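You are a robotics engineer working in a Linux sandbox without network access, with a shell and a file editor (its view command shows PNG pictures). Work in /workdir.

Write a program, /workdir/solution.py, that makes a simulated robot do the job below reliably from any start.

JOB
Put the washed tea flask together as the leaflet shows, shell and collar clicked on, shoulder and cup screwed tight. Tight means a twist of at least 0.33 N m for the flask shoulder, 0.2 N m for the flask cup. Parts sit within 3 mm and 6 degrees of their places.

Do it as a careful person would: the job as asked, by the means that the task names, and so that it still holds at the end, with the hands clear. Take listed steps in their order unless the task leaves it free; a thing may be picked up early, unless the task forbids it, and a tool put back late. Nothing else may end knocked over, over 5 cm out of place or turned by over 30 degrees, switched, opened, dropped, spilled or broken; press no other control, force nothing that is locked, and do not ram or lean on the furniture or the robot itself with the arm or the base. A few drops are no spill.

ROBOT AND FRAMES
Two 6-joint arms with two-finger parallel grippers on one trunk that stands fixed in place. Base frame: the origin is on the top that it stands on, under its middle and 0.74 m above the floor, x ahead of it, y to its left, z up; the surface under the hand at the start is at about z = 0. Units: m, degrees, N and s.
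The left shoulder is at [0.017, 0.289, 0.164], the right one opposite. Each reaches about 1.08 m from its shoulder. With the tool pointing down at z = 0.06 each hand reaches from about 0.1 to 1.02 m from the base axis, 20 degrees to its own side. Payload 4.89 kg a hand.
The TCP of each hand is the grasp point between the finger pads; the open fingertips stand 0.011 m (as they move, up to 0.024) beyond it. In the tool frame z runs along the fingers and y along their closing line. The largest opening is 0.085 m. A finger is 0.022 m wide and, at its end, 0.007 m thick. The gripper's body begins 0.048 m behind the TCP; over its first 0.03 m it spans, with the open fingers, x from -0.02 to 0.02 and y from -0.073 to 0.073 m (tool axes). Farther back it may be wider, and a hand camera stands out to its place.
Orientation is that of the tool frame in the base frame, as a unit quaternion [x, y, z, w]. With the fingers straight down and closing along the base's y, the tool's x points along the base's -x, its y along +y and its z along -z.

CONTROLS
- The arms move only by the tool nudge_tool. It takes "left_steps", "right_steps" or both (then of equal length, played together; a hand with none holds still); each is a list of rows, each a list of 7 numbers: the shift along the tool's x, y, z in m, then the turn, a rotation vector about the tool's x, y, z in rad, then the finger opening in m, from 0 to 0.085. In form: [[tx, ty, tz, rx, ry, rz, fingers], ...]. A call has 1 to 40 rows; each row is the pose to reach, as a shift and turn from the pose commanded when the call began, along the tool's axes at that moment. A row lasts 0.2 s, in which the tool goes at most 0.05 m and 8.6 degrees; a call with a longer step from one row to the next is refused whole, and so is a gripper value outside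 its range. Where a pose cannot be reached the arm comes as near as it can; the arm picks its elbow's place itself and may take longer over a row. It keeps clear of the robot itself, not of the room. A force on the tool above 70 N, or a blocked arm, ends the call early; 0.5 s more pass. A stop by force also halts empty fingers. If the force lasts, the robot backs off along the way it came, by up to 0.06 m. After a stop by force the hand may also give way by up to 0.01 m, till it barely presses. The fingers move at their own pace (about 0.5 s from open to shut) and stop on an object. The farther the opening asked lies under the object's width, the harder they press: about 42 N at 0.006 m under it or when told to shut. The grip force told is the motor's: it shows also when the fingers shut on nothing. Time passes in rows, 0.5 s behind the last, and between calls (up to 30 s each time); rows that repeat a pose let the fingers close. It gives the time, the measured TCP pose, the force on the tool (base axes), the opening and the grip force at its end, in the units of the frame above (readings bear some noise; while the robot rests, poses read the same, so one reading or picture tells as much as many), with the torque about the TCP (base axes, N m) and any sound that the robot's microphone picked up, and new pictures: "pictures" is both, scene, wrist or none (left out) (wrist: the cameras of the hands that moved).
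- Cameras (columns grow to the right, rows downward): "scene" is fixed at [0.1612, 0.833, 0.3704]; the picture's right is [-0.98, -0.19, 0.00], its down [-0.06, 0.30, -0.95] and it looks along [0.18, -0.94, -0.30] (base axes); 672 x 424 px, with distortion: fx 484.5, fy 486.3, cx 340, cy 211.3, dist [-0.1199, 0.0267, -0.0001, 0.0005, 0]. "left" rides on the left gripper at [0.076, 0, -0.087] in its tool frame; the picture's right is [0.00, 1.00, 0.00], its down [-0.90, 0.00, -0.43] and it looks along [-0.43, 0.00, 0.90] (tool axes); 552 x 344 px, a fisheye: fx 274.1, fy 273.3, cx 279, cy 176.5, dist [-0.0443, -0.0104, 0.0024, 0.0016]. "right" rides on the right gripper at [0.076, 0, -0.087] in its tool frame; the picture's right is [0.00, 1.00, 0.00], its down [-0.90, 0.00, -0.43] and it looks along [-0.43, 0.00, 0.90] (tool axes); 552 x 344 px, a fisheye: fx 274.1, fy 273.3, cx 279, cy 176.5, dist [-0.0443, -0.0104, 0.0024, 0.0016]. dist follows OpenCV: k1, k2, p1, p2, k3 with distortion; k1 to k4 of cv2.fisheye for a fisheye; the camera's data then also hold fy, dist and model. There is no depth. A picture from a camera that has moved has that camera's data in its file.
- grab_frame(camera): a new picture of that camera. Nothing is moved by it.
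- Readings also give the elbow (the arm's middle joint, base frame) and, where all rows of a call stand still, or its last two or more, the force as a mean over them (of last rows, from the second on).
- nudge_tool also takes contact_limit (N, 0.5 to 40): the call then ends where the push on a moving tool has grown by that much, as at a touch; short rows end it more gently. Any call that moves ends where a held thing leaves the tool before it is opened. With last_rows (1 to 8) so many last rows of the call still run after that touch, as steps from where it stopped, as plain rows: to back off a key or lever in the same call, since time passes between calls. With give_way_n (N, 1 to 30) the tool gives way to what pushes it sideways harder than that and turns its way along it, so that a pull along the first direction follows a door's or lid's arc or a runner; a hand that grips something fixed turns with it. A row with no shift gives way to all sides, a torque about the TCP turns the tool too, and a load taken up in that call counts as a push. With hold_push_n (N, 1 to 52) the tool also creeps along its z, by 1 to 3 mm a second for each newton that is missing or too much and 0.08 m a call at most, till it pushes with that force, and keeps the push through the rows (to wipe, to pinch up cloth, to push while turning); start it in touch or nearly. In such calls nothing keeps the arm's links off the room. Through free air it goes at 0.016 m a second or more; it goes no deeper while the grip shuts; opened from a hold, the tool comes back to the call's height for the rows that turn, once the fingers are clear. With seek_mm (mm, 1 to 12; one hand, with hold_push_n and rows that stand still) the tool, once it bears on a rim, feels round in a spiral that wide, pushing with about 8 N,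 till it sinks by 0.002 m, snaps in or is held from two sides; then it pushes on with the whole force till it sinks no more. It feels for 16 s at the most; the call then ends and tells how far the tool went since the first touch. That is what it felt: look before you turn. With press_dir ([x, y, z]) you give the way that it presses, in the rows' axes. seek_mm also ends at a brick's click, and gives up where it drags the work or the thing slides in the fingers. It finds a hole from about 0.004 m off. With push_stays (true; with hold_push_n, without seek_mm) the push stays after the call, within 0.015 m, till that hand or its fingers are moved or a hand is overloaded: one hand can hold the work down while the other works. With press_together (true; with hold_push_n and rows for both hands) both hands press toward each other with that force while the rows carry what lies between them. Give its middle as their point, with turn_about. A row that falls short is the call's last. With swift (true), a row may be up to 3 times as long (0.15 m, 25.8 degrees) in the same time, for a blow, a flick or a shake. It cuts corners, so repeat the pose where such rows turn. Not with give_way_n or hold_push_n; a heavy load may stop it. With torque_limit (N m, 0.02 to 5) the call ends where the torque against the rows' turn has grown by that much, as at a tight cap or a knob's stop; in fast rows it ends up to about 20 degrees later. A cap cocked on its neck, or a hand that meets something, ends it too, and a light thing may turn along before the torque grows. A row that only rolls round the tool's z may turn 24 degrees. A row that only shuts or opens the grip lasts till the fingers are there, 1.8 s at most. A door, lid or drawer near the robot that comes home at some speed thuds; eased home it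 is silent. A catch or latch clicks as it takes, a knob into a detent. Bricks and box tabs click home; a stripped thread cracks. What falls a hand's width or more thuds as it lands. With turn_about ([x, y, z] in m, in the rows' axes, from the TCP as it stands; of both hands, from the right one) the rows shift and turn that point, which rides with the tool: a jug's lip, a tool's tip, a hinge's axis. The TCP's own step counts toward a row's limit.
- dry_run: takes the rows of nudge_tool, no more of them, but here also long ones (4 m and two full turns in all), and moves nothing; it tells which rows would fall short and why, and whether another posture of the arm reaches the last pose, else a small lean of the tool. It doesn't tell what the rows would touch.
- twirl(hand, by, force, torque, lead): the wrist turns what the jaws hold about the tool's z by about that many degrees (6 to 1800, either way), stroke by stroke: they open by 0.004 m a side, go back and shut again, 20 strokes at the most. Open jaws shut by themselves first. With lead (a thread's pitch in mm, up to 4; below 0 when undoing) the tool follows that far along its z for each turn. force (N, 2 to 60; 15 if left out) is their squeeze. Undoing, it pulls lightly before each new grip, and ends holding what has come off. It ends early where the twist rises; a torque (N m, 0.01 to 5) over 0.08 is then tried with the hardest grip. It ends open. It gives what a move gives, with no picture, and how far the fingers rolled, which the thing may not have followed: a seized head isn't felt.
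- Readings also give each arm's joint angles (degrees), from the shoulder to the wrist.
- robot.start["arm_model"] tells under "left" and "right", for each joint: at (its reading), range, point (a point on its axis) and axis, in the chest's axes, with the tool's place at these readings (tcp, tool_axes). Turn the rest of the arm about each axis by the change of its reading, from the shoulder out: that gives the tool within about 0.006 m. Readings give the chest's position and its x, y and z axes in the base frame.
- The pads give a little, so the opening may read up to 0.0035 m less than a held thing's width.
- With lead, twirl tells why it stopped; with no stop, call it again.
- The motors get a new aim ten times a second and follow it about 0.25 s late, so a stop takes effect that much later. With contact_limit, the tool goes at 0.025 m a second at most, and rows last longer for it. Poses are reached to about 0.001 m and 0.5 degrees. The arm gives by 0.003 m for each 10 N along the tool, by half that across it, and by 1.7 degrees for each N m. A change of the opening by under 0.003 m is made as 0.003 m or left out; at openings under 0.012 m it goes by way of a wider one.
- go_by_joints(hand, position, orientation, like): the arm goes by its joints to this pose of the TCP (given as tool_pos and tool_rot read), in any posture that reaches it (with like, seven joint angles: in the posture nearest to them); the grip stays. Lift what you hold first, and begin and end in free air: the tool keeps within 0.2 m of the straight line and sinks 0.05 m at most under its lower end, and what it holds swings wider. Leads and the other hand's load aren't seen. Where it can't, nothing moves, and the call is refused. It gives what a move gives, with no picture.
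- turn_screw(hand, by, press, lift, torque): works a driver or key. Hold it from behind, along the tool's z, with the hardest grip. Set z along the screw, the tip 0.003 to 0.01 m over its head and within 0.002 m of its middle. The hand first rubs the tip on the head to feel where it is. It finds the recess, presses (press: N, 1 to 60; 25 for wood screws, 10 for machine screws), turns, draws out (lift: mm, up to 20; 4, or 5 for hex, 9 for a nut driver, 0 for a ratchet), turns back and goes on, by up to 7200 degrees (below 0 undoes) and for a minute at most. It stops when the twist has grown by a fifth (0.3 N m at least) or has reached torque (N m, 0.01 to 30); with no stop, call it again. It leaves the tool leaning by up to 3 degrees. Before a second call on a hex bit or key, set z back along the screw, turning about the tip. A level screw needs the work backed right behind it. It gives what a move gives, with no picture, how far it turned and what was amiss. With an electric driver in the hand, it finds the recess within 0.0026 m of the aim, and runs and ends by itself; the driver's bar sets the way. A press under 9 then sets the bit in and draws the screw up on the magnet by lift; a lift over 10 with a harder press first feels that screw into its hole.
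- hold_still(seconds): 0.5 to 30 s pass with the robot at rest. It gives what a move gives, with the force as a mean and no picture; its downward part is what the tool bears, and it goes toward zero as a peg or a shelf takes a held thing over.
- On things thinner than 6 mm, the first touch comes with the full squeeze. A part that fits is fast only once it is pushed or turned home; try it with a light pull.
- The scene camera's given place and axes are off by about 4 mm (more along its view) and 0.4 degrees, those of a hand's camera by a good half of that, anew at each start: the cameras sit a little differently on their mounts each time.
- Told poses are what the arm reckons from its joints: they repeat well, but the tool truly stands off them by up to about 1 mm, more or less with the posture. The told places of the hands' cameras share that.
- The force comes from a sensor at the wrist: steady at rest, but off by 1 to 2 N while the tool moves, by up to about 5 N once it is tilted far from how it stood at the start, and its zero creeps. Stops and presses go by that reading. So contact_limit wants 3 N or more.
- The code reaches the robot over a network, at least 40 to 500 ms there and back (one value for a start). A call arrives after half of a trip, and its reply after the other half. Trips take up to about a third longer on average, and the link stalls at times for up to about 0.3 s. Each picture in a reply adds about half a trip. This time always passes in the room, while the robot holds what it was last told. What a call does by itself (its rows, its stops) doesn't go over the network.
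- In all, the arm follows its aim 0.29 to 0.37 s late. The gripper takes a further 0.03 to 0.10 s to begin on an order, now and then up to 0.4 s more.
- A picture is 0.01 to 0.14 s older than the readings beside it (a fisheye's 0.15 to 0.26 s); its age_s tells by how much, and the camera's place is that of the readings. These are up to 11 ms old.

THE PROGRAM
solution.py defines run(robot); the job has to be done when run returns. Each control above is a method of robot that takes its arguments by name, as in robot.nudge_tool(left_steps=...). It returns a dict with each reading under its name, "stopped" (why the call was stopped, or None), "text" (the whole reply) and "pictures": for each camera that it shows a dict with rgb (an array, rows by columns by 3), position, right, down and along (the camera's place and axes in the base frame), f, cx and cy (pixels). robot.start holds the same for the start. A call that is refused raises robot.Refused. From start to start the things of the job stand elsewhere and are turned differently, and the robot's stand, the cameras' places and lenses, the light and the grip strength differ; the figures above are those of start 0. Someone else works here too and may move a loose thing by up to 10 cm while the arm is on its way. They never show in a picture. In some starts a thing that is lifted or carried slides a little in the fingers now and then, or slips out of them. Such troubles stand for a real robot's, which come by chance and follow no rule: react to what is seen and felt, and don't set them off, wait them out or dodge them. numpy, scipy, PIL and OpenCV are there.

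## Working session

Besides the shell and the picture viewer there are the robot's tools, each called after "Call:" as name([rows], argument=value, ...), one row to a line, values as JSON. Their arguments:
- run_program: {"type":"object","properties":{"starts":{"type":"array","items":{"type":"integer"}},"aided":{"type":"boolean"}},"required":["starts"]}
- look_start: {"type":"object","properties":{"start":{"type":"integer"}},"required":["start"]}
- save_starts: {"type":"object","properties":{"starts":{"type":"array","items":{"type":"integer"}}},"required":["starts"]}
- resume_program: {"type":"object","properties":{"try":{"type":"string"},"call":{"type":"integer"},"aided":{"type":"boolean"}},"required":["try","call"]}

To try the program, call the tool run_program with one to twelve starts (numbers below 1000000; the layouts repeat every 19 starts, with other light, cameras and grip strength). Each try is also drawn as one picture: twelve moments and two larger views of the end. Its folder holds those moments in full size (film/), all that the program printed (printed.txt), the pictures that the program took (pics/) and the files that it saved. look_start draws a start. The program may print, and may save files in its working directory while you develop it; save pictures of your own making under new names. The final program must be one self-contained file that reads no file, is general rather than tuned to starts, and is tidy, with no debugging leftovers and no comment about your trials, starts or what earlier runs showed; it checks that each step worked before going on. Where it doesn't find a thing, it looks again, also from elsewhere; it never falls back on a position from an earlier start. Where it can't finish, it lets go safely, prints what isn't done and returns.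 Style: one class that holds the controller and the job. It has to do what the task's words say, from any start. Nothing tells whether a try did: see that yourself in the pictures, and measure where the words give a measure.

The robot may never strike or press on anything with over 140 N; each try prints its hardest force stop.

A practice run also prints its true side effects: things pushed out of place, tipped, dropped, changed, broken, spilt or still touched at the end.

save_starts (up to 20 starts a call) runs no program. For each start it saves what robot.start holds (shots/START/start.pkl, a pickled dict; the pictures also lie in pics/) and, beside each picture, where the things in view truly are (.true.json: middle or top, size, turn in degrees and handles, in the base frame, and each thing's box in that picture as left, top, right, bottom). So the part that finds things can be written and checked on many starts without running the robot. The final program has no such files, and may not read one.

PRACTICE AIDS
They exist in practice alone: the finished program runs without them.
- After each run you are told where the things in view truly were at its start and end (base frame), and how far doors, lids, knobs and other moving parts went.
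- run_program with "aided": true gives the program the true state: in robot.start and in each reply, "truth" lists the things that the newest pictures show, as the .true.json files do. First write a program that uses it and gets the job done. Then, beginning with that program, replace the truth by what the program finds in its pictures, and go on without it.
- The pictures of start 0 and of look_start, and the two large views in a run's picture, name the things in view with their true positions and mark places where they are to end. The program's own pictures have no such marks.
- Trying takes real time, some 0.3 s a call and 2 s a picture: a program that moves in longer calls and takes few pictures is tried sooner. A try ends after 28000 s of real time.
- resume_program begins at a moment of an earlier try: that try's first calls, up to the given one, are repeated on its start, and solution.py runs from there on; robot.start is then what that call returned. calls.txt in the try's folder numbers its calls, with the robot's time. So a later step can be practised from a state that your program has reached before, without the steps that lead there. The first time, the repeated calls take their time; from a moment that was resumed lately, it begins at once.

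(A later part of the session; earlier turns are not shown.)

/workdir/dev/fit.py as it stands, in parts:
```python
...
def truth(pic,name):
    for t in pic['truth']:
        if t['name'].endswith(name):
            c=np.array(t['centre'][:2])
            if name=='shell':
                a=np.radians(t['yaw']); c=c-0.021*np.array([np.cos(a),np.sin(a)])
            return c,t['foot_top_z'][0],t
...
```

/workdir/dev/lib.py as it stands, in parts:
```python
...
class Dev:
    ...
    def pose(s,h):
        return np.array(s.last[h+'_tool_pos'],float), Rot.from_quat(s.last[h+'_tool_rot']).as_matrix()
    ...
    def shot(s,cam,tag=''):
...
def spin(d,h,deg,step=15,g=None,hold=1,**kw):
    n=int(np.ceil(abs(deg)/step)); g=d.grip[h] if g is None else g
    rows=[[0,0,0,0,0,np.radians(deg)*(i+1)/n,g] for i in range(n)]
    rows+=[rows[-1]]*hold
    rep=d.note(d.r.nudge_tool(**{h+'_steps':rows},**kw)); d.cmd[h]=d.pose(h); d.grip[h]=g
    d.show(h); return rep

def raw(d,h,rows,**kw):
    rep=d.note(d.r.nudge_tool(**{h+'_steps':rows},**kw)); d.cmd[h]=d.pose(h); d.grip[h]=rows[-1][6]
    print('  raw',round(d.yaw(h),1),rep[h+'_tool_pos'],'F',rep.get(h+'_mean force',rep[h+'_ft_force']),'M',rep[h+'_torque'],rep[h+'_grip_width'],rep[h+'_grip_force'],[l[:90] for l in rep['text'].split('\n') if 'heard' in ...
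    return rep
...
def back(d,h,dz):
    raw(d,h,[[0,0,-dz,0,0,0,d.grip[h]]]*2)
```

```bash
cd /workdir; cat dev/cam.py dev/fit.py dev/cal2.py dev/prof.py
```

```text
import numpy as np, cv2, pickle, glob
def project(pic,P):
    P=np.asarray(P,float)
    d=P-pic['position']
    x=d@pic['right']; y=d@pic['down']; z=d@pic['along']
    k=pic['dist']
    if pic['model']=='fisheye':
        r=np.hypot(x,y); th=np.arctan2(r,z); t2=th*th
        s=th*(1+t2*(k[0]+t2*(k[1]+t2*(k[2]+t2*k[3]))))/np.maximum(r,1e-12)
        u,v=x*s,y*s
    else:
        a,b=x/z,y/z; r2=a*a+b*b
        s=1+r2*(k[0]+r2*(k[1]+r2*k[4]))
        u=a*s+2*k[2]*a*b+k[3]*(r2+2*a*a); v=b*s+k[2]*(r2+2*b*b)+2*k[3]*a*b
    return np.stack([pic['f']*u+pic['cx'],pic['fy']*v+pic['cy']],-1)
def load(pat):
    return [pickle.load(open(f,'rb')) for f in sorted(glob.glob(pat))]
def warp(pic,o,ax,ay,w,h,res):
    X,Y=np.meshgrid((np.arange(w)-w/2+.5)*res,(np.arange(h)-h/2+.5)*res)
    P=np.array(o)+X[...,None]*np.array(ax)+Y[...,None]*np.array(ay)
    uv=project(pic,P).astype(np.float32)
    return cv2.remap(pic['rgb'],uv[...,0],uv[...,1],cv2.INTER_CUBIC)
def save(name,ims,cols=2):
    ims=list(ims)
    while len(ims)%cols: ims.append(ims[0]*0)
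    cv2.imwrite(f'/workdir/view/{name}.png',np.vstack([np.hstack(ims[i:i+cols]) for i in range(0,len(ims),cols)])[:,:,::-1])
import numpy as np, cv2
from scipy.spatial.transform import Rotation as Rot
from cam import *
def corrected(pic,corr):
    q=dict(pic)
    A=np.stack([pic['right'],pic['down'],pic['along']],1)
    u,_,vt=np.linalg.svd(A); A=u@vt
    q['position']=pic['position']+A@corr[:3]
    A=A@Rot.from_rotvec(corr[3:]).as_matrix()
    q['right'],q['down'],q['along']=A.T
    return q
def prep(pic):
    if 'img' not in pic:
        pic['img']=cv2.GaussianBlur(np.sqrt(pic['rgb'].astype(np.float32)/255),(0,0),0.7)
    return pic
def ring(c,r,z,a):
    return np.stack([c[0]+r*np.cos(a),c[1]+r*np.sin(a),z+0*a],-1)
def sample(img,uv):
    uv=uv.astype(np.float32)
    return cv2.remap(img,uv[...,0],uv[...,1],cv2.INTER_CUBIC,borderMode=cv2.BORDER_REPLICATE)
def edges(pic,P,T,reach):
    uv=project(pic,P); t=project(pic,P+1e-4*T)-uv
    n=np.stack([t[:,1],-t[:,0]],1); n/=np.linalg.norm(n,axis=1,keepdims=True)+1e-12
    s=np.arange(-reach-0.5,reach+0.51,0.25)
    prof=sample(pic['img'],uv[:,None]+s[None,:,None]*n[:,None])
    g=np.linalg.norm(prof[:,4:]-prof[:,:-4],axis=2); s=s[2:-2]
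    k=np.argmax(g[:,1:-1],1)+1; i=np.arange(len(k))
    a,b,c=g[i,k-1],g[i,k],g[i,k+1]
    ok=(b>=a)&(b>=c)
    off=s[k]+0.25*np.clip(0.5*(a-c)/np.minimum(a-2*b+c,-1e-9),-1,1)
    return uv+off[:,None]*n,n,b*ok
def truth(pic,name):
    for t in pic['truth']:
        if t['name'].endswith(name):
            c=np.array(t['centre'][:2])
            if name=='shell':
                a=np.radians(t['yaw']); c=c-0.021*np.array([np.cos(a),np.sin(a)])
            return c,t['foot_top_z'][0],t
def overlay(pic,c,circles,z0=0,size=130,k=5,zc=None):
    zc=np.mean([z for r,z in circles])+z0 if zc is None else zc
    m=project(pic,[c[0],c[1],zc])
    M=np.array([[-k,0,k*(m[0]+size/2)],[0,-k,k*(m[1]+size/2)]])
    im=cv2.warpAffine(pic['rgb'],M,(size*k,size*k),flags=cv2.INTER_CUBIC)
    im=(255*(im/255.)**0.6).astype(np.uint8)
    a=np.linspace(0,2*np.pi,40,endpoint=False)
    cols=[(0,255,0),(255,0,255),(0,255,255),(255,255,0),(60,60,255),(255,255,255),(255,128,0)]
    for j,(r,z) in enumerate(circles):
        for u in project(pic,ring(c,r,z+z0,a))@M[:,:2].T+M[:,2]:
            cv2.circle(im,(int(round(u[0])),int(round(u[1]))),2,cols[j%7],-1)
    return im
def hough(pics,c,z0,rmax,zmax,res=0.00025):
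    """edge strength over (r, z) for each picture"""
    r=np.arange(0.003,rmax,res); z=np.arange(-0.003,zmax+0.004,res)
    out=[]
    for p in pics:
        gx=cv2.Sobel(p['img'],cv2.CV_32F,1,0); gy=cv2.Sobel(p['img'],cv2.CV_32F,0,1)
        G=np.sqrt((gx**2+gy**2).sum(2))
        acc=0
        for a in np.linspace(0,2*np.pi,48,endpoint=False):
            Rr,Z=np.meshgrid(r,z)
            acc=acc+np.sqrt(np.maximum(sample(G,project(p,np.stack([c[0]+Rr*np.cos(a),c[1]+Rr*np.sin(a),Z+z0],-1))),0))
        out.append(acc/48)
    return r,z,out
import sys; sys.path.insert(0,'dev')
from fit import *
from scipy.optimize import least_squares
A=np.linspace(0,2*np.pi,60,endpoint=False); T=np.stack([-np.sin(A),np.cos(A),0*A],1)
def calib(h,items,x6,run,focal=False):
    names=sorted({i[0] for i in items})
    allp=[prep(p) for p in load(f'runs/{run}/shot*.pkl') if p['cam']==h]
    pics={}
    for n in names:
        pics[n]=[]
        c0=None
        for p in allp[::-1]:
            t=truth(p,n)
            if t is None: continue
            if c0 is None: c0=t[0]
            if np.abs(t[0]-c0).max()>0.0015: continue
            u=project(p,[*t[0],t[2]['foot_top_z'][1]])
            if 60<u[0]<490 and 30<u[1]<205 and np.linalg.norm(p['position'][:2]-t[0])<1.6*(p['position'][2]-t[2]['foot_top_z'][1]): pics[n].append(p)
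    print({n:len(v) for n,v in pics.items()})
    x=np.concatenate([x6]+[truth(pics[n][0],n)[0] for n in names]+[[i[1] for i in items],[0,0]])
    x0=x.copy(); m=6+2*len(names)
    def pts(x,j):
        i=names.index(items[j][0]); return ring(x[6+2*i:8+2*i],x[m+j],items[j][2]+x[-2],A)
    def cor(p,x):
        q=corrected(p,x[:6]); q['f']=q['f']*(1+x[-1]); q['fy']=q['fy']*(1+x[-1]); return q
    pairs=[(j,p) for j,it in enumerate(items) for p in pics[it[0]]]
    for reach in (3,3,2,1.5,1.5):
        obs=[edges(cor(p,x),pts(x,j),T,reach) for j,p in pairs]
        def res(x):
            return np.concatenate([((project(cor(p,x),pts(x,j))-e)*nn).sum(1)*np.minimum(g/0.05,1) for (j,p),(e,nn,g) in zip(pairs,obs)]+[(x[m:-1]-x0[m:-1])*1e3,[x[-1]*(1 if focal else 1e6)]])
        s=least_squares(res,x,loss='soft_l1',f_scale=0.1*reach,x_scale=1e-3,max_nfev=8); x=s.x
    print(h,'corr mm',np.round(x[:3]*1e3,2),'deg',np.round(np.degrees(x[3:6]),2),'med',np.median(np.abs(s.fun)))
    print(names,np.round((x-x0)[6:m]*1e3,2),np.round(x[m:]*1e3,2))
    return x[:6]
for focal in (False,True):
    calib('left',[('seal',0.022,0.016),('seal',0.016,0.016),('cork',0.016,0.035),('pad',0.027,0.024)],[0.000,0.0005,0.006,0,0.008,0],'009_start6',focal)
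    calib('right',[('shoulder',0.0165,0.073),('cup',0.026,0.073),('shell',0.045,0.139)],[0.001,0,0.002,0,0.01,0],'009_start6',focal)
import sys; sys.path.insert(0,'dev')
from fit import *
from scipy.optimize import least_squares
C={'left':np.r_[np.array([0.8,0.41,3.06])*1e-3,np.radians([-0.35,0.32,-0.04])],'right':np.r_[np.array([2.1,0.67,-0.93])*1e-3,np.radians([0.1,0.22,0.11])]}
OFF={'left':np.array([0.65,-0.15,0.75])*1e-3,'right':np.array([-1.0,0.3,0.14])*1e-3}
def side(p,c,z0,rm,zm,res):
    """picture warped on the upright plane through the axis that faces the camera"""
    v=c-p['position'][:2]; v/=np.linalg.norm(v)
    return warp(p,[c[0],c[1],z0+zm/2],[v[1],-v[0],0],[0,0,-1],int(2.3*rm/res),int(zm*1.3/res),res)
M={'seal':[(22.5,12),(16.15,12),(22.5,0),(16.15,0)],
'pad':[(28,20),(23.5,20),(23.5,9),(8.3,9),(28,0)],
'cork':[(16.4,31),(16.4,16),(12,0)],
'strainer':[(15.7,62),(12.7,62),(15.7,41),(11.5,0)],
'foot':[(54,0),(54,7),(43.5,10),(43,19),(40,19),(40,10),(7,19),(7,10)],
'collar':[(26,16),(23.5,16),(24.5,0),(21.3,0)],
'shoulder':[(16.5,69),(21,69),(21,58),(26.8,58),(26.8,44),(31.5,44),(51,16),(51,0)],
'cup':[(26,69),(27.5,67),(30.5,42),(30.5,0)],
'shell':[(44,135),(47,135),(47,0),(47,113),(47,12)],
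'liner':[(15.7,185),(12.7,185),(15.7,157),(22,157),(37,133),(37,30),(22,0)]}
if __name__=='__main__':
  ims=[]
  for h,n,size in (('left','pad',110),('left','cork',80),('left','strainer',120),('left','foot',190),('right','collar',95),('right','shoulder',170),('right','cup',150),('right','shell',240),('left','liner',250)):
    P=load(f'runs/009_start6/shot*_{h}_{n}[5678].pkl') or load(f'runs/009_start6/shot*_{h}_{n}[1-4].pkl')
    p=corrected(P[-1],C[h]); c,z0,t=truth(p,n)
    k=int(round(700/size))
    ims.append(cv2.resize(overlay(p,c+OFF[h][:2],np.array(M[n])*1e-3,z0+OFF[h][2],size,k,zc=t['centre'][2]),(640,640),interpolation=cv2.INTER_LINEAR))
  save('a',ims[:4],2); save('b',ims[4:8],2)
```

View /workdir/start0/pics/000_scene.png

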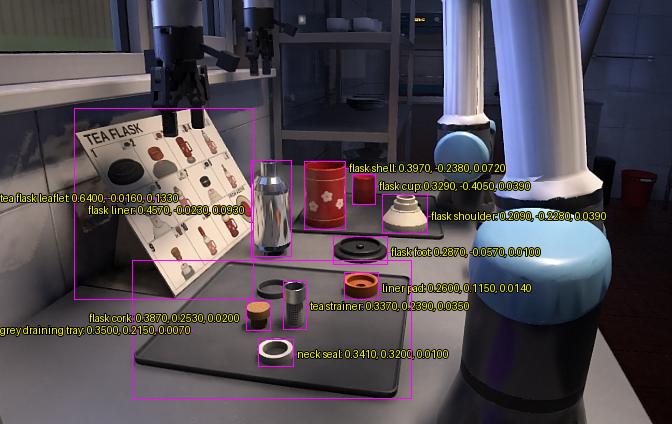

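```bash
cd /workdir; tail -15 runs/016_start5/calls.txt; tail -20 runs/016_start5/printed.txt; ls runs/016_start5; cat dev/ex8.py dev/ex9.py
```

```text
283 430.4 s nudge_tool
284 432.7 s nudge_tool
285 432.9 s grab_frame
286 434.1 s nudge_tool
287 436.0 s nudge_tool
288 436.2 s grab_frame
289 438.0 s nudge_tool
290 439.5 s nudge_tool
291 441.9 s nudge_tool
292 442.0 s grab_frame
293 444.8 s nudge_tool
294 446.2 s nudge_tool
295 446.3 s grab_frame
296 450.8 s nudge_tool
297 450.9 s grab_frame
   truth cork [0.372, 0.004, 0.245] yaw 39.0 tilt 0 [0.229, 0.26] [0.033, 0.033, 0.031]
t=410.7 left aim=[0.373 0.004 0.24 ] at=[0.3736, 0.0038, 0.2529] yaw=0.1 F=[-0.3, -0.1, 0.7] M=[0.0, -0.05, 0.0] w=0.0325 gf=20.2 | ["stopped in row 14 (left hand): the force on the tool changed by as much as was asked; the commanded pose now lies on the row's line, as far along as the tool got"]
   truth cork [0.373, 0.004, 0.222] yaw 39.0 tilt 0 [0.207, 0.238] [0.033, 0.033, 0.031]
  raw 0.1 [0.3738, 0.0037, 0.2528] F [-0.43, 0.2, 4.78] M [0.01, -0.07, 0.01] 0.0325 20.2 []
  raw 0.1 [0.3739, 0.0036, 0.2528] F [-1.02, 0.62, 9.72] M [0.05, -0.02, 0.0] 0.0325 20.5 []
  raw 0.1 [0.3733, 0.004, 0.2529] F [-0.1, -0.1, 0.9] M [-0.02, -0.06, 0.0] 0.0325 20.4 []
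   truth cork [0.373, 0.004, 0.223] yaw 39.0 tilt 0 [0.207, 0.238] [0.033, 0.033, 0.031]
t=421.6 left aim=[0.373 0.004 0.235] at=[0.3734, 0.0038, 0.262] yaw=0.1 F=[0.0, 0.1, 1.0] M=[0.0, 0.0, 0.01] w=0.0205 gf=0.1 | ["stopped in row 12 (left hand): the force on the tool changed by as much as was asked; the commanded pose now lies on the row's line, as far along as the tool got"]
  raw 0.1 [0.3736, 0.0036, 0.2619] F [-0.31, 0.34, 7.18] M [0.01, 0.02, 0.0] 0.0205 0.4 []
  raw 0.1 [0.3739, 0.0034, 0.2618] F [-0.93, 0.78, 14.16] M [0.08, 0.05, 0.01] 0.0205 0.2 []
  raw 0.1 [0.3736, 0.0035, 0.2617] F [-0.55, 0.76, 20.69] M [0.1, 0.07, 0.0] 0.0205 0.2 []
  raw 0.1 [0.3738, 0.0032, 0.2617] F [-2.47, 1.92, 27.81] M [0.14, 0.09, 0.0] 0.0208 2.2 []
  raw 0.1 [0.373, 0.0043, 0.262] F [-0.2, 0.2, 1.4] M [-0.08, -0.08, 0.0] 0.0205 0.6 []
   truth cork [0.373, 0.003, 0.223] yaw 39.0 tilt 0 [0.207, 0.238] [0.033, 0.033, 0.031]
t=439.5 right aim=[ 0.384  -0.353   0.0571] at=[0.3837, -0.3528, 0.0571] yaw=0.2 F=[0.1, 0.1, 0.5] M=[0.0, -0.01, 0.01] w=0.0601 gf=42.0 | []
   truth cup [0.384, -0.353, 0.301] yaw 104.0 tilt 0 [0.267, 0.336] [0.061, 0.061, 0.069]
[0. 0.]
   truth cup [0.372, 0.004, 0.251] yaw 104.0 tilt 0 [0.216, 0.286] [0.061, 0.061, 0.069]
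t=450.8 right aim=[0.373 0.004 0.23 ] at=[0.3716, 0.004, 0.2373] yaw=0.2 F=[0.7, 0.2, -2.1] M=[0.0, 0.08, 0.01] w=0.0601 gf=41.1 | ["stopped in row 19 (right hand): the force on the tool changed by as much as was asked; the commanded pose now lies on the row's line, as far along as the tool got"]
   truth cup [0.372, 0.004, 0.219] yaw 104.0 tilt 0 [0.184, 0.253] [0.061, 0.061, 0.069]
calls.txt
film
film.png
pics
printed.txt
shot_001_a.pkl
shot_002_collaron.pkl
shot_003_collardone.pkl
shot_004_a.pkl
shot_005_strainer.pkl
shot_006_strainerheld.pkl
shot_007_strainerover.pkl
shot_008_straineron.pkl
shot_009_strainerrel.pkl
shot_010_strainerdone.pkl
shot_011_a.pkl
shot_012_cork.pkl
shot_013_corkheld.pkl
shot_014_corkover.pkl
shot_015_corkon.pkl
shot_016_corkrel.pkl
shot_017_corkdone.pkl
shot_018_a.pkl
shot_019_cup.pkl
shot_020_cupheld.pkl
shot_021_cupover.pkl
shot_022_cupon.pkl
solution.py
def run(robot):
    d=Dev(robot)
    d.over('left',[0.42,0.3],0.33,down(),g=0.085)
    h='right'
    d.shot(h,'a')
    f=d.axis('liner'); d.tell('liner','foot')
    c=d.axis('shoulder')
    d.over(h,c,0.3,g=0.075); d.z(h,0.13,quiet=True,hold=1); d.shot(h,'sh')
    d.z(h,0.004+0.047+tip(0.054),hold=1,step=0.02); d.move(h,g=0.0,hold=2); d.shot(h,'sh')
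    d.z(h,0.29,hold=1); d.shot(h,'shheld'); d.tell('shoulder','liner')
    off=d.axis('shoulder')-d.cmd[h][0][:2]; print(off)
    Rz=Rot.from_euler('z',150,degrees=True).as_matrix()[:2,:2]
    d.move(h,[*(f-Rz@off),0.29],down(150),hold=1); d.shot(h,'shover'); d.z(h,0.24,hold=1); d.shot(h,'shover'); d.tell('shoulder','liner')
    d.z(h,0.19,contact_limit=3,step=0.002,hold=1); d.shot(h,'shon'); d.tell('shoulder','liner','shell')
    for k in range(10):
        rep=d.move(h,R=down(150-30*(k+1)),hold_push_n=6,hold=2,turn=6)
        if k%3==0: d.shot(h,'turn'); d.tell('shoulder','shell','foot')
        if abs(rep[h+'_torque'][2])>0.3: break
    d.shot(h,'turn'); d.tell('shoulder','shell','foot')
def run(robot):
    d=Dev(robot)
    h='right'
    spin(d,h,-60,g=0.067)
    d.move(h,g=0,hold=3)
    for j in range(22):
        rows=[[0,0,0,0,0,np.radians(3),0]]*4
        rep=d.note(robot.nudge_tool(right_steps=rows))
        print(round(d.yaw(h),1),rep['right_torque'][2],rep['left_torque'][2],rep['right_tool_pos'],rep['right_mean force'],rep['right_grip_force'],[l for l in rep['text'].split('\n') if 'heard' in l or 'stop' in l])
        if j%4==3:
            d.shot(h,'a'); print('    ',d.truth['shoulder']['yaw'],d.truth['shell']['yaw'],d.truth['foot']['yaw'])
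        if 'crack' in rep['text']: break
```

```bash
cd /workdir; cat > dev/ex12.py <<'E'
def run(robot):
    d=Dev(robot)
    h='right'
    d.cmd[h]=d.pose(h); d.grip[h]=0.0
    print(d.last['text'][:1500])
    def st():
        d.shot(h,'a'); print('    ',[(n,d.truth[n]['yaw'],d.truth[n]['centre'],d.truth[n]['foot_top_z']) for n in ('cup','shoulder','shell','foot') if n in d.truth])
    st()
    for k in range(3):
        for j in range(12):
            rows=[[0,0,0,0,0,np.radians(5)*min(i+1,2),0] for i in range(5)]
            rep=raw(d,h,rows,hold_push_n=6)
            if j%3==2: st()
            if abs(rep[h+'_torque'][2])>0.25: return
        back(d,h,0.002)
        raw(d,h,[[0,0,0,0,0,0,0.072]]*3); spin(d,h,-120,g=0.072); raw(d,h,[[0,0,0,0,0,0,0]]*3); st()
E
cat dev/lib.py dev/ex12.py > solution.py
```

```text
(no output)
```

Call:
resume_program(try="016_start5", call=296, aided=true)

```text
start 5: the program ran to its end; ended at 538 s after 64 calls; force stops 0; side effects: teaflask cup is still touched; picture: runs/017_start5/film.png
truly, at the start (base frame, m): flask foot middle [0.371, 0.005, 0.01], turned -110.0 degrees; liner pad middle [0.344, 0.129, 0.014], turned -19.0 degrees; flask liner middle [0.514, 0.124, 0.097], turned -58.0 degrees; neck seal middle [0.365, 0.263, 0.01], turned 24.0 degrees; tea strainer middle [0.479, 0.278, 0.035], turned -45.0 degrees; flask cork middle [0.417, 0.379, 0.02], turned 39.0 degrees; flask shell middle [0.442, -0.2, 0.072], turned -56.0 degrees; flask shoulder middle [0.277, -0.159, 0.039], turned -92.0 degrees; pouring collar middle [0.257, -0.273, 0.012], turned -92.0 degrees; flask cup middle [0.384, -0.353, 0.039], turned 104.0 degrees; grey draining tray middle [0.359, -0.248, 0.006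], turned -92.0 degrees; grey draining tray middle [0.392, 0.254, 0.007], turned -90.0 degrees; tea flask leaflet middle [0.68, -0.008, 0.133], turned -89.0 degrees
truly, at the end (base frame, m): flask foot middle [0.372, 0.004, 0.01], turned -118.0 degrees; flask liner middle [0.373, 0.004, 0.112], turned -66.0 degrees; tea strainer middle [0.373, 0.004, 0.193], turned -47.0 degrees; flask cork middle [0.372, 0.004, 0.223], turned 37.0 degrees; flask shell middle [0.368, 0.025, 0.078], turned 102.0 degrees; flask shoulder middle [0.372, 0.004, 0.17], turned 50.0 degrees; pouring collar middle [0.372, 0.004, 0.201], turned -97.0 degrees; flask cup middle [0.372, 0.004, 0.215], turned 104.0 degrees; grey draining tray middle [0.392, 0.254, 0.007], turned -90.0 degrees; tea flask leaflet middle [0.68, -0.008, 0.133], turned -89.0 degrees; grey draining tray middle [0.359, -0.248, 0.006], turned -92.0 degrees
]
  raw -29.5 [0.3719, 0.0041, 0.2331] F [0.09, -0.67, 5.88] M [-0.01, 0.14, 0.05] 0.0608 41.4 []
     [('cup', -166.0, [0.373, 0.004, 0.216], [0.181, 0.25]), ('shoulder', 50.0, [0.372, 0.004, 0.17], [0.135, 0.204]), ('shell', 102.0, [0.368, 0.025, 0.078], [0.01, 0.145]), ('foot', -117.0, [0.372, 0.004, 0.01], [0.0, 0.019])]
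  raw -39.9 [0.3719, 0.0042, 0.233] F [0.54, -1.02, 5.98] M [0.05, 0.13, 0.04] 0.0608 42.3 []
  raw -49.5 [0.3721, 0.0043, 0.2329] F [-0.43, -0.18, 6.63] M [-0.09, 0.1, 0.05] 0.0608 42.1 []
  raw -59.5 [0.3721, 0.0043, 0.2328] F [-0.36, -0.16, 5.79] M [-0.06, 0.14, 0.05] 0.0608 41.3 []
     [('cup', 164.0, [0.373, 0.004, 0.215], [0.181, 0.25]), ('shoulder', 50.0, [0.373, 0.004, 0.17], [0.135, 0.204]), ('shell', 102.0, [0.368, 0.025, 0.078], [0.01, 0.145]), ('foot', -117.0, [0.372, 0.004, 0.01], [0.0, 0.019])]
  raw -69.8 [0.3721, 0.0045, 0.2326] F [0.49, -0.72, 6.01] M [-0.07, 0.07, 0.04] 0.0608 41.7 []
  raw -79.7 [0.3723, 0.0045, 0.2327] F [1.11, -1.15, 6.47] M [-0.1, 0.02, 0.05] 0.0608 42.3 []
  raw -89.5 [0.3723, 0.0044, 0.2326] F [-0.27, 0.22, 6.11] M [-0.09, 0.11, 0.05] 0.0608 42.2 []
     [('cup', 134.0, [0.373, 0.004, 0.215], [0.181, 0.25]), ('shoulder', 50.0, [0.373, 0.004, 0.17], [0.135, 0.204]), ('shell', 102.0, [0.368, 0.025, 0.078], [0.01, 0.145]), ('foot', -117.0, [0.373, 0.004, 0.01], [0.0, 0.019])]
  raw -99.8 [0.3725, 0.0044, 0.2325] F [1.28, -0.43, 6.27] M [-0.14, 0.05, 0.04] 0.0608 41.3 []
  raw -109.7 [0.3722, 0.0042, 0.2324] F [1.55, 0.13, 6.18] M [-0.03, 0.13, 0.04] 0.0608 41.7 []
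  raw -119.6 [0.3722, 0.0041, 0.2323] F [1.41, -0.04, 5.34] M [0.04, 0.11, 0.03] 0.0608 42.0 []
     [('cup', 104.0, [0.372, 0.004, 0.215], [0.18, 0.249]), ('shoulder', 50.0, [0.372, 0.004, 0.17], [0.135, 0.204]), ('shell', 102.0, [0.368, 0.025, 0.078], [0.01, 0.145]), ('foot', -118.0, [0.372, 0.004, 0.01], [0.0, 0.019])]
  raw -119.7 [0.3723, 0.0043, 0.2323] F [1.0, 0.1, 2.6] M [0.04, 0.07, 0.03] 0.0608 41.6 []
  raw -119.7 [0.3715, 0.0048, 0.232] F [0.39, -0.18, 0.61] M [0.05, 0.04, 0.02] 0.0719 0.2 []
t=535.9 right aim=None at=[0.3714, 0.0049, 0.2318] yaw=0.2 F=[0.2, 0.2, 0.1] M=[-0.01, 0.02, 0.01] w=0.0719 gf=0.1 | []
  raw 0.1 [0.3714, 0.0045, 0.232] F [0.32, -0.67, 0.41] M [-0.01, 0.06, 0.01] 0.0605 41.3 []
     [('cup', 104.0, [0.372, 0.004, 0.215], [0.18, 0.249]), ('shoulder', 50.0, [0.372, 0.004, 0.17], [0.135, 0.204]), ('shell', 102.0, [0.368, 0.025, 0.078], [0.01, 0.145]), ('foot', -118.0, [0.372, 0.004, 0.01], [0.0, 0.019])]
```

```bash
cd /workdir; tail -3 runs/017_start5/calls.txt; head -60 runs/017_start5/printed.txt | cut -c1-200; cat > dev/ex13.py <<'E'
def run(robot):
    d=Dev(robot)
    h='right'
    d.cmd[h]=d.pose(h); d.grip[h]=0.0
    def st():
        d.shot(h,'a'); print('    ',[(n,d.truth[n]['yaw'],d.truth[n]['centre'],d.truth[n]['foot_top_z']) for n in ('cup','shoulder','shell','foot') if n in d.truth])
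    st()
    raw(d,h,[[0,0,0,0,0,0,0.072]]*3); spin(d,h,-120,g=0.072); raw(d,h,[[0,0,0,0,0,0,0]]*3); st()
    for j in range(45):
        rows=[[0,0,0,0,0,np.radians(2.5)*min(i+1,2),0] for i in range(5)]
        rep=raw(d,h,rows,hold_push_n=25)
        if j%3==2: st()
        if abs(rep[h+'_torque'][2])>0.6: return
E
cat dev/lib.py dev/ex13.py > solution.py
```

```text
358 535.9 s nudge_tool
359 537.4 s nudge_tool
360 537.6 s grab_frame
time_s: 450.8
left_tool_pos: [0.4212, 0.2996, 0.3299]
left_tool_rot: [-0.001, 1.0, -0.001, 0.0]
left_ft_force: [-0.2, -0.1, -0.1]
left_torque: [0.01, -0.05, -0.01]
left_grip_width: 0.0853
left_grip_force: 0.1
left_joint angles: [-2.2, -18.6, 0.0, 107.9, 89.3, 89.9, -2.1]
left_elbow: [-0.075, 0.408, 0.567]
right_tool_pos: [0.3718, 0.004, 0.2372]
right_tool_rot: [-0.002, 1.0, 0.0, 0.0]
right_ft_force: [0.7, 0.2, -2.1]
right_torque: [0.0, 0.08, 0.01]
right_grip_width: 0.0601
right_grip_force: 41.4
right_joint angles: [38.9, 4.3, 0.0, 101.8, 106.1, 90.0, 38.7]
right_elbow: [0.0809, -0.3939, 0.5881]
right joints allow a turn about the tool's z of: [130.0, -210.0]
chest position: [-0.0, -0.0001, 0.164]
chest axes: [[1.0, 0.0, 0.0], [0.0, 1.0, 0.0], [0.0, 0.0, 1.0]]
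stopped in row 19 (right hand): the force on the tool changed by as much as was asked; the commanded pose now lies on the row's line, as far along as the tool got
     [('cup', 104.0, [0.372, 0.004, 0.219], [0.184, 0.253]), ('shoulder', 52.0, [0.372, 0.004, 0.17], [0.135, 0.204]), ('shell', 103.0, [0.367, 0.024, 0.078], [0.01, 0.145]), ('foot', -116.0, [0.372, 
  raw -9.6 [0.372, 0.0043, 0.237] F [-0.71, -1.05, 6.24] M [-0.02, 0.18, 0.05] 0.0601 41.4 []
  raw -19.9 [0.3721, 0.0044, 0.2369] F [-0.56, -1.07, 5.27] M [0.04, 0.13, 0.06] 0.0601 41.8 []
  raw -29.7 [0.3722, 0.0045, 0.2368] F [-0.96, -0.58, 5.25] M [-0.1, 0.09, 0.05] 0.0601 41.1 []
     [('cup', 74.0, [0.373, 0.004, 0.218], [0.184, 0.253]), ('shoulder', 51.0, [0.372, 0.004, 0.17], [0.135, 0.204]), ('shell', 103.0, [0.368, 0.025, 0.078], [0.01, 0.145]), ('foot', -116.0, [0.372, 0
  raw -39.6 [0.3723, 0.0046, 0.2367] F [-0.44, -1.07, 5.4] M [-0.02, 0.15, 0.06] 0.0601 41.2 []
  raw -49.7 [0.3722, 0.0045, 0.2365] F [0.37, 0.2, 4.88] M [-0.01, 0.15, 0.05] 0.0601 41.6 []
  raw -59.7 [0.3724, 0.0047, 0.2364] F [-0.54, 0.07, 5.94] M [-0.11, 0.12, 0.06] 0.0601 41.7 []
     [('cup', 44.0, [0.373, 0.004, 0.218], [0.183, 0.253]), ('shoulder', 51.0, [0.373, 0.004, 0.17], [0.135, 0.204]), ('shell', 103.0, [0.368, 0.025, 0.078], [0.01, 0.145]), ('foot', -116.0, [0.373, 0
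  raw -69.6 [0.3724, 0.0046, 0.2363] F [-0.23, -0.39, 5.83] M [-0.03, 0.12, 0.05] 0.0601 41.2 []
  raw -79.9 [0.3722, 0.0045, 0.2362] F [1.0, -0.12, 5.21] M [-0.02, 0.14, 0.05] 0.0601 41.8 []
  raw -89.6 [0.3723, 0.0046, 0.2361] F [1.08, -0.39, 6.17] M [-0.09, 0.19, 0.05] 0.0601 41.7 []
     [('cup', 14.0, [0.373, 0.004, 0.218], [0.183, 0.252]), ('shoulder', 51.0, [0.373, 0.004, 0.17], [0.135, 0.204]), ('shell', 103.0, [0.368, 0.025, 0.078], [0.01, 0.145]), ('foot', -116.0, [0.373, 0
  raw -99.8 [0.3723, 0.0045, 0.236] F [1.26, 0.08, 5.78] M [-0.12, 0.14, 0.06] 0.0601 41.6 []
  raw -109.6 [0.3724, 0.0045, 0.2359] F [0.99, 0.39, 5.96] M [-0.03, 0.21, 0.04] 0.0601 42.2 []
  raw -119.9 [0.3722, 0.0045, 0.2358] F [1.64, -0.1, 5.07] M [0.02, 0.27, 0.05] 0.0601 42.2 []
     [('cup', -16.0, [0.372, 0.004, 0.217], [0.183, 0.252]), ('shoulder', 51.0, [0.372, 0.004, 0.17], [0.135, 0.204]), ('shell', 103.0, [0.368, 0.025, 0.078], [0.01, 0.145]), ('foot', -117.0, [0.372, 
  raw -119.9 [0.3723, 0.0045, 0.2358] F [0.9, -0.4, 2.7] M [0.03, 0.2, 0.02] 0.0601 41.2 []
  raw -119.9 [0.3716, 0.0043, 0.2357] F [0.65, -0.49, 0.46] M [0.07, 0.09, 0.02] 0.0719 0.0 []
t=478.4 right aim=None at=[0.3714, 0.0043, 0.2355] yaw=0.3 F=[0.3, 0.0, 0.1] M=[-0.01, 0.04, 0.01] w=0.0719 gf=0.1 | []
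  raw 0.3 [0.3714, 0.004, 0.2358] F [0.53, -0.81, 0.52] M [0.07, 0.11, 0.01] 0.0608 41.6 []
     [('cup', -16.0, [0.372, 0.004, 0.217], [0.183, 0.252]), ('shoulder', 51.0, [0.372, 0.004, 0.17], [0.135, 0.204]), ('shell', 103.0, [0.368, 0.025, 0.078], [0.01, 0.145]), ('foot', -117.0, [0.372, 
  raw -9.8 [0.3715, 0.0041, 0.2357] F [-0.09, -0.78, 6.05] M [-0.05, 0.17, 0.04] 0.0608 41.7 []
  raw -19.7 [0.3716, 0.0046, 0.2356] F [-0.2, -0.7, 5.72] M [0.15, 0.01, 0.05] 0.0608 41.6 []
  raw -29.5 [0.3716, 0.0045, 0.2355] F [-0.66, -0.68, 5.7] M [-0.01, 0.06, 0.04] 0.0608 42.1 []
     [('cup', -46.0, [0.373, 0.004, 0.217], [0.182, 0.252]), ('shoulder', 51.0, [0.373, 0.004, 0.17], [0.135, 0.204]), ('shell', 103.0, [0.368, 0.025, 0.078], [0.01, 0.145]), ('foot', -117.0, [0.372, 
  raw -39.7 [0.3718, 0.0048, 0.2354] F [0.08, -0.51, 6.31] M [0.18, 0.06, 0.06] 0.0608 42.0 []
  raw -49.5 [0.3717, 0.0046, 0.2352] F [0.11, 0.86, 6.2] M [0.03, 0.03, 0.04] 0.0608 41.1 []
  raw -59.7 [0.3721, 0.0047, 0.235] F [-0.19, 0.29, 5.42] M [0.01, 0.08, 0.05] 0.0608 41.4 []
     [('cup', -76.0, [0.373, 0.004, 0.217], [0.182, 0.251]), ('shoulder', 51.0, [0.373, 0.004, 0.17], [0.135, 0.204]), ('shell', 103.0, [0.368, 0.025, 0.078], [0.01, 0.145]), ('foot', -117.0, [0.373, 
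  raw -69.6 [0.3721, 0.0047, 0.2349] F [0.05, 0.81, 5.59] M [-0.09, 0.14, 0.04] 0.0608 42.1 []
  raw -80.0 [0.3722, 0.0046, 0.2348] F [0.25, 0.63, 6.17] M [0.06, 0.08, 0.05] 0.0608 41.4 []
  raw -89.8 [0.3721, 0.0046, 0.2347] F [1.22, 0.97, 5.91] M [-0.18, -0.1, 0.04] 0.0608 42.3 []
     [('cup', -106.0, [0.372, 0.004, 0.216], [0.182, 0.251]), ('shoulder', 51.0, [0.372, 0.004, 0.17], [0.135, 0.204]), ('shell', 102.0, [0.368, 0.025, 0.078], [0.01, 0.145]), ('foot', -117.0, [0.373,
  raw -99.8 [0.3721, 0.0048, 0.2346] F [0.62, 0.77, 5.92] M [0.12, -0.03, 0.05] 0.0608 42.0 []
  raw -109.5 [0.3725, 0.0045, 0.2345] F [1.07, 0.38, 6.03] M [-0.08, -0.07, 0.04] 0.0608 41.7 []
  raw -119.5 [0.3723, 0.0048, 0.2343] F [1.54, -0.28, 5.9] M [-0.21, -0.06, 0.05] 0.0608 41.4 []
     [('cup', -136.0, [0.372, 0.004, 0.216], [0.182, 0.251]), ('shoulder', 51.0, [0.372, 0.004, 0.17], [0.135, 0.204]), ('shell', 102.0, [0.368, 0.025, 0.078], [0.01, 0.145]), ('foot', -117.0, [0.372,
  raw -119.5 [0.3718, 0.0044, 0.2344] F [2.9, 0.3, 2.7] M [-0.12, -0.16, 0.03] 0.0608 41.7 []
```

Call:
resume_program(try="017_start5", call=359, aided=true)

```text
start 5: the program ran to its end; ended at 614 s after 57 calls; force stops 0; side effects: teaflask cup is still touched; picture: runs/018_start5/film.png
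truly, at the start (base frame, m): flask foot middle [0.371, 0.005, 0.01], turned -110.0 degrees; liner pad middle [0.344, 0.129, 0.014], turned -19.0 degrees; flask liner middle [0.514, 0.124, 0.097], turned -58.0 degrees; neck seal middle [0.365, 0.263, 0.01], turned 24.0 degrees; tea strainer middle [0.479, 0.278, 0.035], turned -45.0 degrees; flask cork middle [0.417, 0.379, 0.02], turned 39.0 degrees; flask shell middle [0.442, -0.2, 0.072], turned -56.0 degrees; flask shoulder middle [0.277, -0.159, 0.039], turned -92.0 degrees; pouring collar middle [0.257, -0.273, 0.012], turned -92.0 degrees; flask cup middle [0.384, -0.353, 0.039], turned 104.0 degrees; grey draining tray middle [0.359, -0.248, 0.006], turned -92.0 degrees; grey draining tray middle [0.392, 0.254, 0.007], turned -90.0 degrees; tea flask leaflet middle [0.68, -0.008, 0.133], turned -89.0 degrees
truly, at the end (base frame, m): flask foot middle [0.373, 0.006, 0.009], turned -122.0 degrees; flask liner middle [0.373, 0.006, 0.111], turned -71.0 degrees; flask shell middle [0.37, 0.027, 0.078], turned 97.0 degrees; flask shoulder middle [0.373, 0.006, 0.17], turned 45.0 degrees; pouring collar middle [0.373, 0.006, 0.201], turned -102.0 degrees; flask cup middle [0.373, 0.006, 0.213], turned -83.0 degrees; tea flask leaflet middle [0.68, -0.008, 0.133], turned -89.0 degrees; grey draining tray middle [0.392, 0.254, 0.007], turned -90.0 degrees; grey draining tray middle [0.359, -0.248, 0.006], turned -92.0 degrees
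]
  raw -9.9 [0.3732, 0.0052, 0.2267] F [-0.06, -1.91, 24.58] M [-0.07, -0.11, 0.05] 0.0601 39.5 []
  raw -14.8 [0.3731, 0.0052, 0.2266] F [0.8, -1.11, 24.7] M [-0.13, 0.04, 0.05] 0.0601 39.2 []
     [('cup', -27.0, [0.373, 0.005, 0.213], [0.179, 0.248]), ('shoulder', 49.0, [0.373, 0.005, 0.17], [0.135, 0.204]), ('shell', 101.0, [0.369, 0.026, 0.078], [0.01, 0.145]), ('foot', -119.0, [0.373, 0.005, 0.009], [0.0, 0.019])]
  raw -19.5 [0.3731, 0.0051, 0.2265] F [0.52, -0.95, 24.83] M [-0.16, -0.03, 0.04] 0.0601 39.4 []
  raw -24.7 [0.3729, 0.005, 0.2264] F [1.14, -0.89, 25.16] M [-0.21, 0.08, 0.05] 0.0601 40.0 []
  raw -29.5 [0.3728, 0.0053, 0.2265] F [0.55, -1.54, 25.04] M [-0.07, 0.12, 0.04] 0.0601 39.7 []
     [('cup', -42.0, [0.372, 0.006, 0.213], [0.178, 0.248]), ('shoulder', 49.0, [0.372, 0.005, 0.17], [0.135, 0.204]), ('shell', 101.0, [0.369, 0.026, 0.078], [0.01, 0.145]), ('foot', -119.0, [0.373, 0.005, 0.009], [0.0, 0.019])]
  raw -34.5 [0.3727, 0.0052, 0.2265] F [-0.16, -1.46, 25.12] M [-0.26, 0.18, 0.05] 0.0601 39.3 []
  raw -39.5 [0.3728, 0.0052, 0.2264] F [0.13, -1.51, 25.24] M [-0.27, 0.07, 0.06] 0.0601 39.7 []
  raw -44.6 [0.3726, 0.0053, 0.2263] F [0.67, -0.92, 25.25] M [-0.01, 0.18, 0.12] 0.0601 39.3 []
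     [('cup', -57.0, [0.372, 0.006, 0.213], [0.178, 0.247]), ('shoulder', 49.0, [0.372, 0.006, 0.17], [0.135, 0.204]), ('shell', 100.0, [0.369, 0.026, 0.078], [0.01, 0.145]), ('foot', -119.0, [0.373, 0.006, 0.009], [0.0, 0.019])]
  raw -49.3 [0.3725, 0.005, 0.2262] F [0.89, 0.01, 24.69] M [-0.13, 0.19, 0.19] 0.0601 39.4 []
  raw -54.2 [0.3729, 0.0054, 0.2261] F [-0.92, -0.78, 25.32] M [-0.08, 0.21, 0.23] 0.0601 39.9 []
  raw -59.3 [0.3726, 0.0055, 0.226] F [0.22, -1.19, 24.58] M [-0.08, 0.19, 0.31] 0.0601 39.8 []
     [('cup', -72.0, [0.373, 0.006, 0.213], [0.178, 0.247]), ('shoulder', 48.0, [0.373, 0.006, 0.17], [0.135, 0.204]), ('shell', 100.0, [0.369, 0.027, 0.078], [0.01, 0.145]), ('foot', -120.0, [0.373, 0.006, 0.009], [0.0, 0.019])]
  raw -64.0 [0.3728, 0.0052, 0.2259] F [0.31, -1.85, 25.07] M [0.0, 0.18, 0.32] 0.0601 40.2 []
  raw -68.7 [0.3728, 0.0053, 0.2257] F [0.17, -1.84, 24.41] M [0.0, 0.1, 0.46] 0.0601 39.8 []
  raw -73.3 [0.3728, 0.0054, 0.2245] F [-0.5, 0.31, 24.72] M [-0.02, 0.13, 0.87] 0.0601 39.5 []
     [('cup', -83.0, [0.373, 0.006, 0.213], [0.178, 0.247]), ('shoulder', 45.0, [0.373, 0.006, 0.17], [0.135, 0.204]), ('shell', 97.0, [0.37, 0.027, 0.078], [0.01, 0.145]), ('foot', -122.0, [0.373, 0.006, 0.009], [0.0, 0.019])]
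```

```bash
cd /workdir; cat runs/018_start5/printed.txt | cut -c1-270
```

```text
     [('cup', 104.0, [0.372, 0.004, 0.215], [0.18, 0.249]), ('shoulder', 50.0, [0.372, 0.004, 0.17], [0.135, 0.204]), ('shell', 102.0, [0.368, 0.025, 0.078], [0.01, 0.145]), ('foot', -118.0, [0.372, 0.004, 0.01], [0.0, 0.019])]
  raw 0.1 [0.3716, 0.0043, 0.232] F [0.35, 0.0, 0.26] M [0.01, 0.04, 0.01] 0.0725 0.0 []
t=541.7 right aim=None at=[0.3715, 0.0043, 0.2317] yaw=120.1 F=[0.0, 0.0, 0.0] M=[0.0, -0.01, 0.0] w=0.0725 gf=0.0 | []
  raw 120.1 [0.3719, 0.0045, 0.2321] F [0.76, 0.51, 0.39] M [0.0, 0.02, 0.01] 0.0605 41.9 []
     [('cup', 104.0, [0.372, 0.004, 0.215], [0.18, 0.249]), ('shoulder', 50.0, [0.372, 0.004, 0.17], [0.135, 0.204]), ('shell', 102.0, [0.368, 0.025, 0.078], [0.01, 0.145]), ('foot', -118.0, [0.372, 0.004, 0.01], [0.0, 0.019])]
  raw 115.3 [0.3721, 0.0045, 0.2316] F [-1.07, -0.65, 24.04] M [-0.1, 0.23, 0.01] 0.0605 41.5 []
  raw 110.4 [0.3722, 0.0047, 0.2313] F [-1.67, -0.29, 24.76] M [-0.04, 0.18, 0.04] 0.0605 42.7 []
  raw 105.3 [0.3725, 0.0048, 0.2311] F [-2.2, -0.47, 24.97] M [-0.04, 0.1, 0.05] 0.0605 42.1 []
     [('cup', 90.0, [0.373, 0.004, 0.214], [0.18, 0.249]), ('shoulder', 50.0, [0.373, 0.004, 0.17], [0.135, 0.204]), ('shell', 102.0, [0.368, 0.025, 0.078], [0.01, 0.145]), ('foot', -118.0, [0.373, 0.004, 0.009], [0.0, 0.019])]
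  raw 100.6 [0.3725, 0.0051, 0.2309] F [-1.96, 0.17, 24.83] M [-0.09, 0.09, 0.05] 0.0605 41.4 []
  raw 95.3 [0.3726, 0.0054, 0.2303] F [-0.31, -1.3, 23.89] M [-0.12, 0.11, 0.03] 0.0605 41.2 []
  raw 90.3 [0.3727, 0.0056, 0.2298] F [-0.32, -1.5, 24.42] M [-0.06, 0.07, 0.04] 0.0605 41.0 []
     [('cup', 76.0, [0.373, 0.004, 0.214], [0.18, 0.249]), ('shoulder', 50.0, [0.373, 0.004, 0.17], [0.135, 0.204]), ('shell', 102.0, [0.369, 0.025, 0.078], [0.01, 0.145]), ('foot', -118.0, [0.373, 0.004, 0.009], [0.0, 0.019])]
  raw 85.2 [0.3727, 0.005, 0.2289] F [0.18, -0.13, 23.6] M [-0.05, 0.19, 0.02] 0.0601 40.2 []
  raw 80.2 [0.3725, 0.0051, 0.2285] F [0.99, 0.76, 24.43] M [-0.08, 0.2, 0.05] 0.0601 40.4 []
  raw 75.2 [0.3729, 0.0053, 0.2283] F [0.58, 0.26, 25.22] M [-0.06, 0.17, 0.04] 0.0601 39.5 []
     [('cup', 62.0, [0.373, 0.004, 0.214], [0.18, 0.249]), ('shoulder', 50.0, [0.373, 0.004, 0.17], [0.135, 0.204]), ('shell', 101.0, [0.369, 0.025, 0.078], [0.01, 0.145]), ('foot', -118.0, [0.373, 0.004, 0.009], [0.0, 0.019])]
  raw 70.3 [0.3727, 0.0054, 0.2282] F [0.74, -1.29, 24.91] M [-0.01, 0.14, 0.05] 0.0601 39.8 []
  raw 65.2 [0.3728, 0.0054, 0.2281] F [0.04, -1.19, 24.61] M [-0.01, 0.08, 0.05] 0.0601 39.8 []
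  raw 60.3 [0.3728, 0.0051, 0.228] F [1.31, 0.07, 24.8] M [-0.11, 0.04, 0.05] 0.0601 39.6 []
     [('cup', 47.0, [0.373, 0.004, 0.214], [0.179, 0.248]), ('shoulder', 50.0, [0.373, 0.004, 0.17], [0.135, 0.204]), ('shell', 101.0, [0.369, 0.025, 0.078], [0.01, 0.145]), ('foot', -118.0, [0.373, 0.004, 0.009], [0.0, 0.019])]
  raw 55.2 [0.3728, 0.0054, 0.2279] F [1.08, -0.38, 24.95] M [-0.07, 0.18, 0.01] 0.0601 39.6 []
  raw 50.3 [0.3729, 0.005, 0.2279] F [0.88, 0.31, 24.76] M [-0.14, 0.08, 0.05] 0.0601 39.7 []
  raw 45.2 [0.3729, 0.0051, 0.2278] F [1.67, -0.32, 24.68] M [-0.02, 0.0, 0.05] 0.0601 40.5 []
     [('cup', 32.0, [0.373, 0.005, 0.214], [0.179, 0.248]), ('shoulder', 49.0, [0.373, 0.005, 0.17], [0.135, 0.204]), ('shell', 101.0, [0.369, 0.025, 0.078], [0.01, 0.145]), ('foot', -118.0, [0.373, 0.004, 0.009], [0.0, 0.019])]
  raw 40.2 [0.373, 0.0051, 0.2276] F [1.9, 0.0, 24.59] M [-0.05, 0.0, 0.06] 0.0601 39.4 []
  raw 35.3 [0.3731, 0.0052, 0.2275] F [1.61, -0.66, 24.85] M [-0.16, 0.1, 0.05] 0.0601 40.3 []
  raw 30.3 [0.3731, 0.005, 0.2274] F [1.14, -0.36, 25.27] M [-0.1, 0.04, 0.03] 0.0601 39.9 []
     [('cup', 18.0, [0.373, 0.005, 0.214], [0.179, 0.248]), ('shoulder', 49.0, [0.373, 0.005, 0.17], [0.135, 0.204]), ('shell', 101.0, [0.369, 0.025, 0.078], [0.01, 0.145]), ('foot', -118.0, [0.373, 0.005, 0.009], [0.0, 0.019])]
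  raw 25.4 [0.373, 0.0049, 0.2273] F [1.64, 0.1, 24.74] M [-0.1, 0.05, 0.05] 0.0601 39.7 []
  raw 20.3 [0.3731, 0.0053, 0.2272] F [1.21, -0.25, 25.73] M [-0.16, 0.19, 0.05] 0.0601 40.2 []
  raw 15.3 [0.3732, 0.0051, 0.2271] F [0.92, -1.32, 25.12] M [-0.17, 0.04, 0.05] 0.0601 40.1 []
     [('cup', 3.0, [0.373, 0.005, 0.213], [0.179, 0.248]), ('shoulder', 49.0, [0.373, 0.005, 0.17], [0.135, 0.204]), ('shell', 101.0, [0.369, 0.026, 0.078], [0.01, 0.145]), ('foot', -118.0, [0.373, 0.005, 0.009], [0.0, 0.019])]
  raw 10.3 [0.3733, 0.0051, 0.2271] F [0.63, -1.1, 24.96] M [-0.19, 0.01, 0.05] 0.0601 39.8 []
  raw 5.4 [0.373, 0.0052, 0.2269] F [0.7, -1.19, 24.96] M [-0.04, 0.15, 0.05] 0.0601 39.1 []
  raw 0.3 [0.3733, 0.0053, 0.2269] F [1.02, -0.83, 25.38] M [-0.09, 0.02, 0.05] 0.0601 40.0 []
     [('cup', -12.0, [0.373, 0.005, 0.213], [0.179, 0.248]), ('shoulder', 49.0, [0.373, 0.005, 0.17], [0.135, 0.204]), ('shell', 101.0, [0.369, 0.026, 0.078], [0.01, 0.145]), ('foot', -119.0, [0.373, 0.005, 0.009], [0.0, 0.019])]
  raw -4.7 [0.3732, 0.0052, 0.2268] F [0.88, -1.33, 24.68] M [-0.14, 0.06, 0.05] 0.0601 39.4 []
  raw -9.9 [0.3732, 0.0052, 0.2267] F [-0.06, -1.91, 24.58] M [-0.07, -0.11, 0.05] 0.0601 39.5 []
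  raw -14.8 [0.3731, 0.0052, 0.2266] F [0.8, -1.11, 24.7] M [-0.13, 0.04, 0.05] 0.0601 39.2 []
     [('cup', -27.0, [0.373, 0.005, 0.213], [0.179, 0.248]), ('shoulder', 49.0, [0.373, 0.005, 0.17], [0.135, 0.204]), ('shell', 101.0, [0.369, 0.026, 0.078], [0.01, 0.145]), ('foot', -119.0, [0.373, 0.005, 0.009], [0.0, 0.019])]
  raw -19.5 [0.3731, 0.0051, 0.2265] F [0.52, -0.95, 24.83] M [-0.16, -0.03, 0.04] 0.0601 39.4 []
  raw -24.7 [0.3729, 0.005, 0.2264] F [1.14, -0.89, 25.16] M [-0.21, 0.08, 0.05] 0.0601 40.0 []
  raw -29.5 [0.3728, 0.0053, 0.2265] F [0.55, -1.54, 25.04] M [-0.07, 0.12, 0.04] 0.0601 39.7 []
     [('cup', -42.0, [0.372, 0.006, 0.213], [0.178, 0.248]), ('shoulder', 49.0, [0.372, 0.005, 0.17], [0.135, 0.204]), ('shell', 101.0, [0.369, 0.026, 0.078], [0.01, 0.145]), ('foot', -119.0, [0.373, 0.005, 0.009], [0.0, 0.019])]
  raw -34.5 [0.3727, 0.0052, 0.2265] F [-0.16, -1.46, 25.12] M [-0.26, 0.18, 0.05] 0.0601 39.3 []
  raw -39.5 [0.3728, 0.0052, 0.2264] F [0.13, -1.51, 25.24] M [-0.27, 0.07, 0.06] 0.0601 39.7 []
  raw -44.6 [0.3726, 0.0053, 0.2263] F [0.67, -0.92, 25.25] M [-0.01, 0.18, 0.12] 0.0601 39.3 []
     [('cup', -57.0, [0.372, 0.006, 0.213], [0.178, 0.247]), ('shoulder', 49.0, [0.372, 0.006, 0.17], [0.135, 0.204]), ('shell', 100.0, [0.369, 0.026, 0.078], [0.01, 0.145]), ('foot', -119.0, [0.373, 0.006, 0.009], [0.0, 0.019])]
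  raw -49.3 [0.3725, 0.005, 0.2262] F [0.89, 0.01, 24.69] M [-0.13, 0.19, 0.19] 0.0601 39.4 []
  raw -54.2 [0.3729, 0.0054, 0.2261] F [-0.92, -0.78, 25.32] M [-0.08, 0.21, 0.23] 0.0601 39.9 []
  raw -59.3 [0.3726, 0.0055, 0.226] F [0.22, -1.19, 24.58] M [-0.08, 0.19, 0.31] 0.0601 39.8 []
     [('cup', -72.0, [0.373, 0.006, 0.213], [0.178, 0.247]), ('shoulder', 48.0, [0.373, 0.006, 0.17], [0.135, 0.204]), ('shell', 100.0, [0.369, 0.027, 0.078], [0.01, 0.145]), ('foot', -120.0, [0.373, 0.006, 0.009], [0.0, 0.019])]
  raw -64.0 [0.3728, 0.0052, 0.2259] F [0.31, -1.85, 25.07] M [0.0, 0.18, 0.32] 0.0601 40.2 []
  raw -68.7 [0.3728, 0.0053, 0.2257] F [0.17, -1.84, 24.41] M [0.0, 0.1, 0.46] 0.0601 39.8 []
  raw -73.3 [0.3728, 0.0054, 0.2245] F [-0.5, 0.31, 24.72] M [-0.02, 0.13, 0.87] 0.0601 39.5 []
     [('cup', -83.0, [0.373, 0.006, 0.213], [0.178, 0.247]), ('shoulder', 45.0, [0.373, 0.006, 0.17], [0.135, 0.204]), ('shell', 97.0, [0.37, 0.027, 0.078], [0.01, 0.145]), ('foot', -122.0, [0.373, 0.006, 0.009], [0.0, 0.019])]
```

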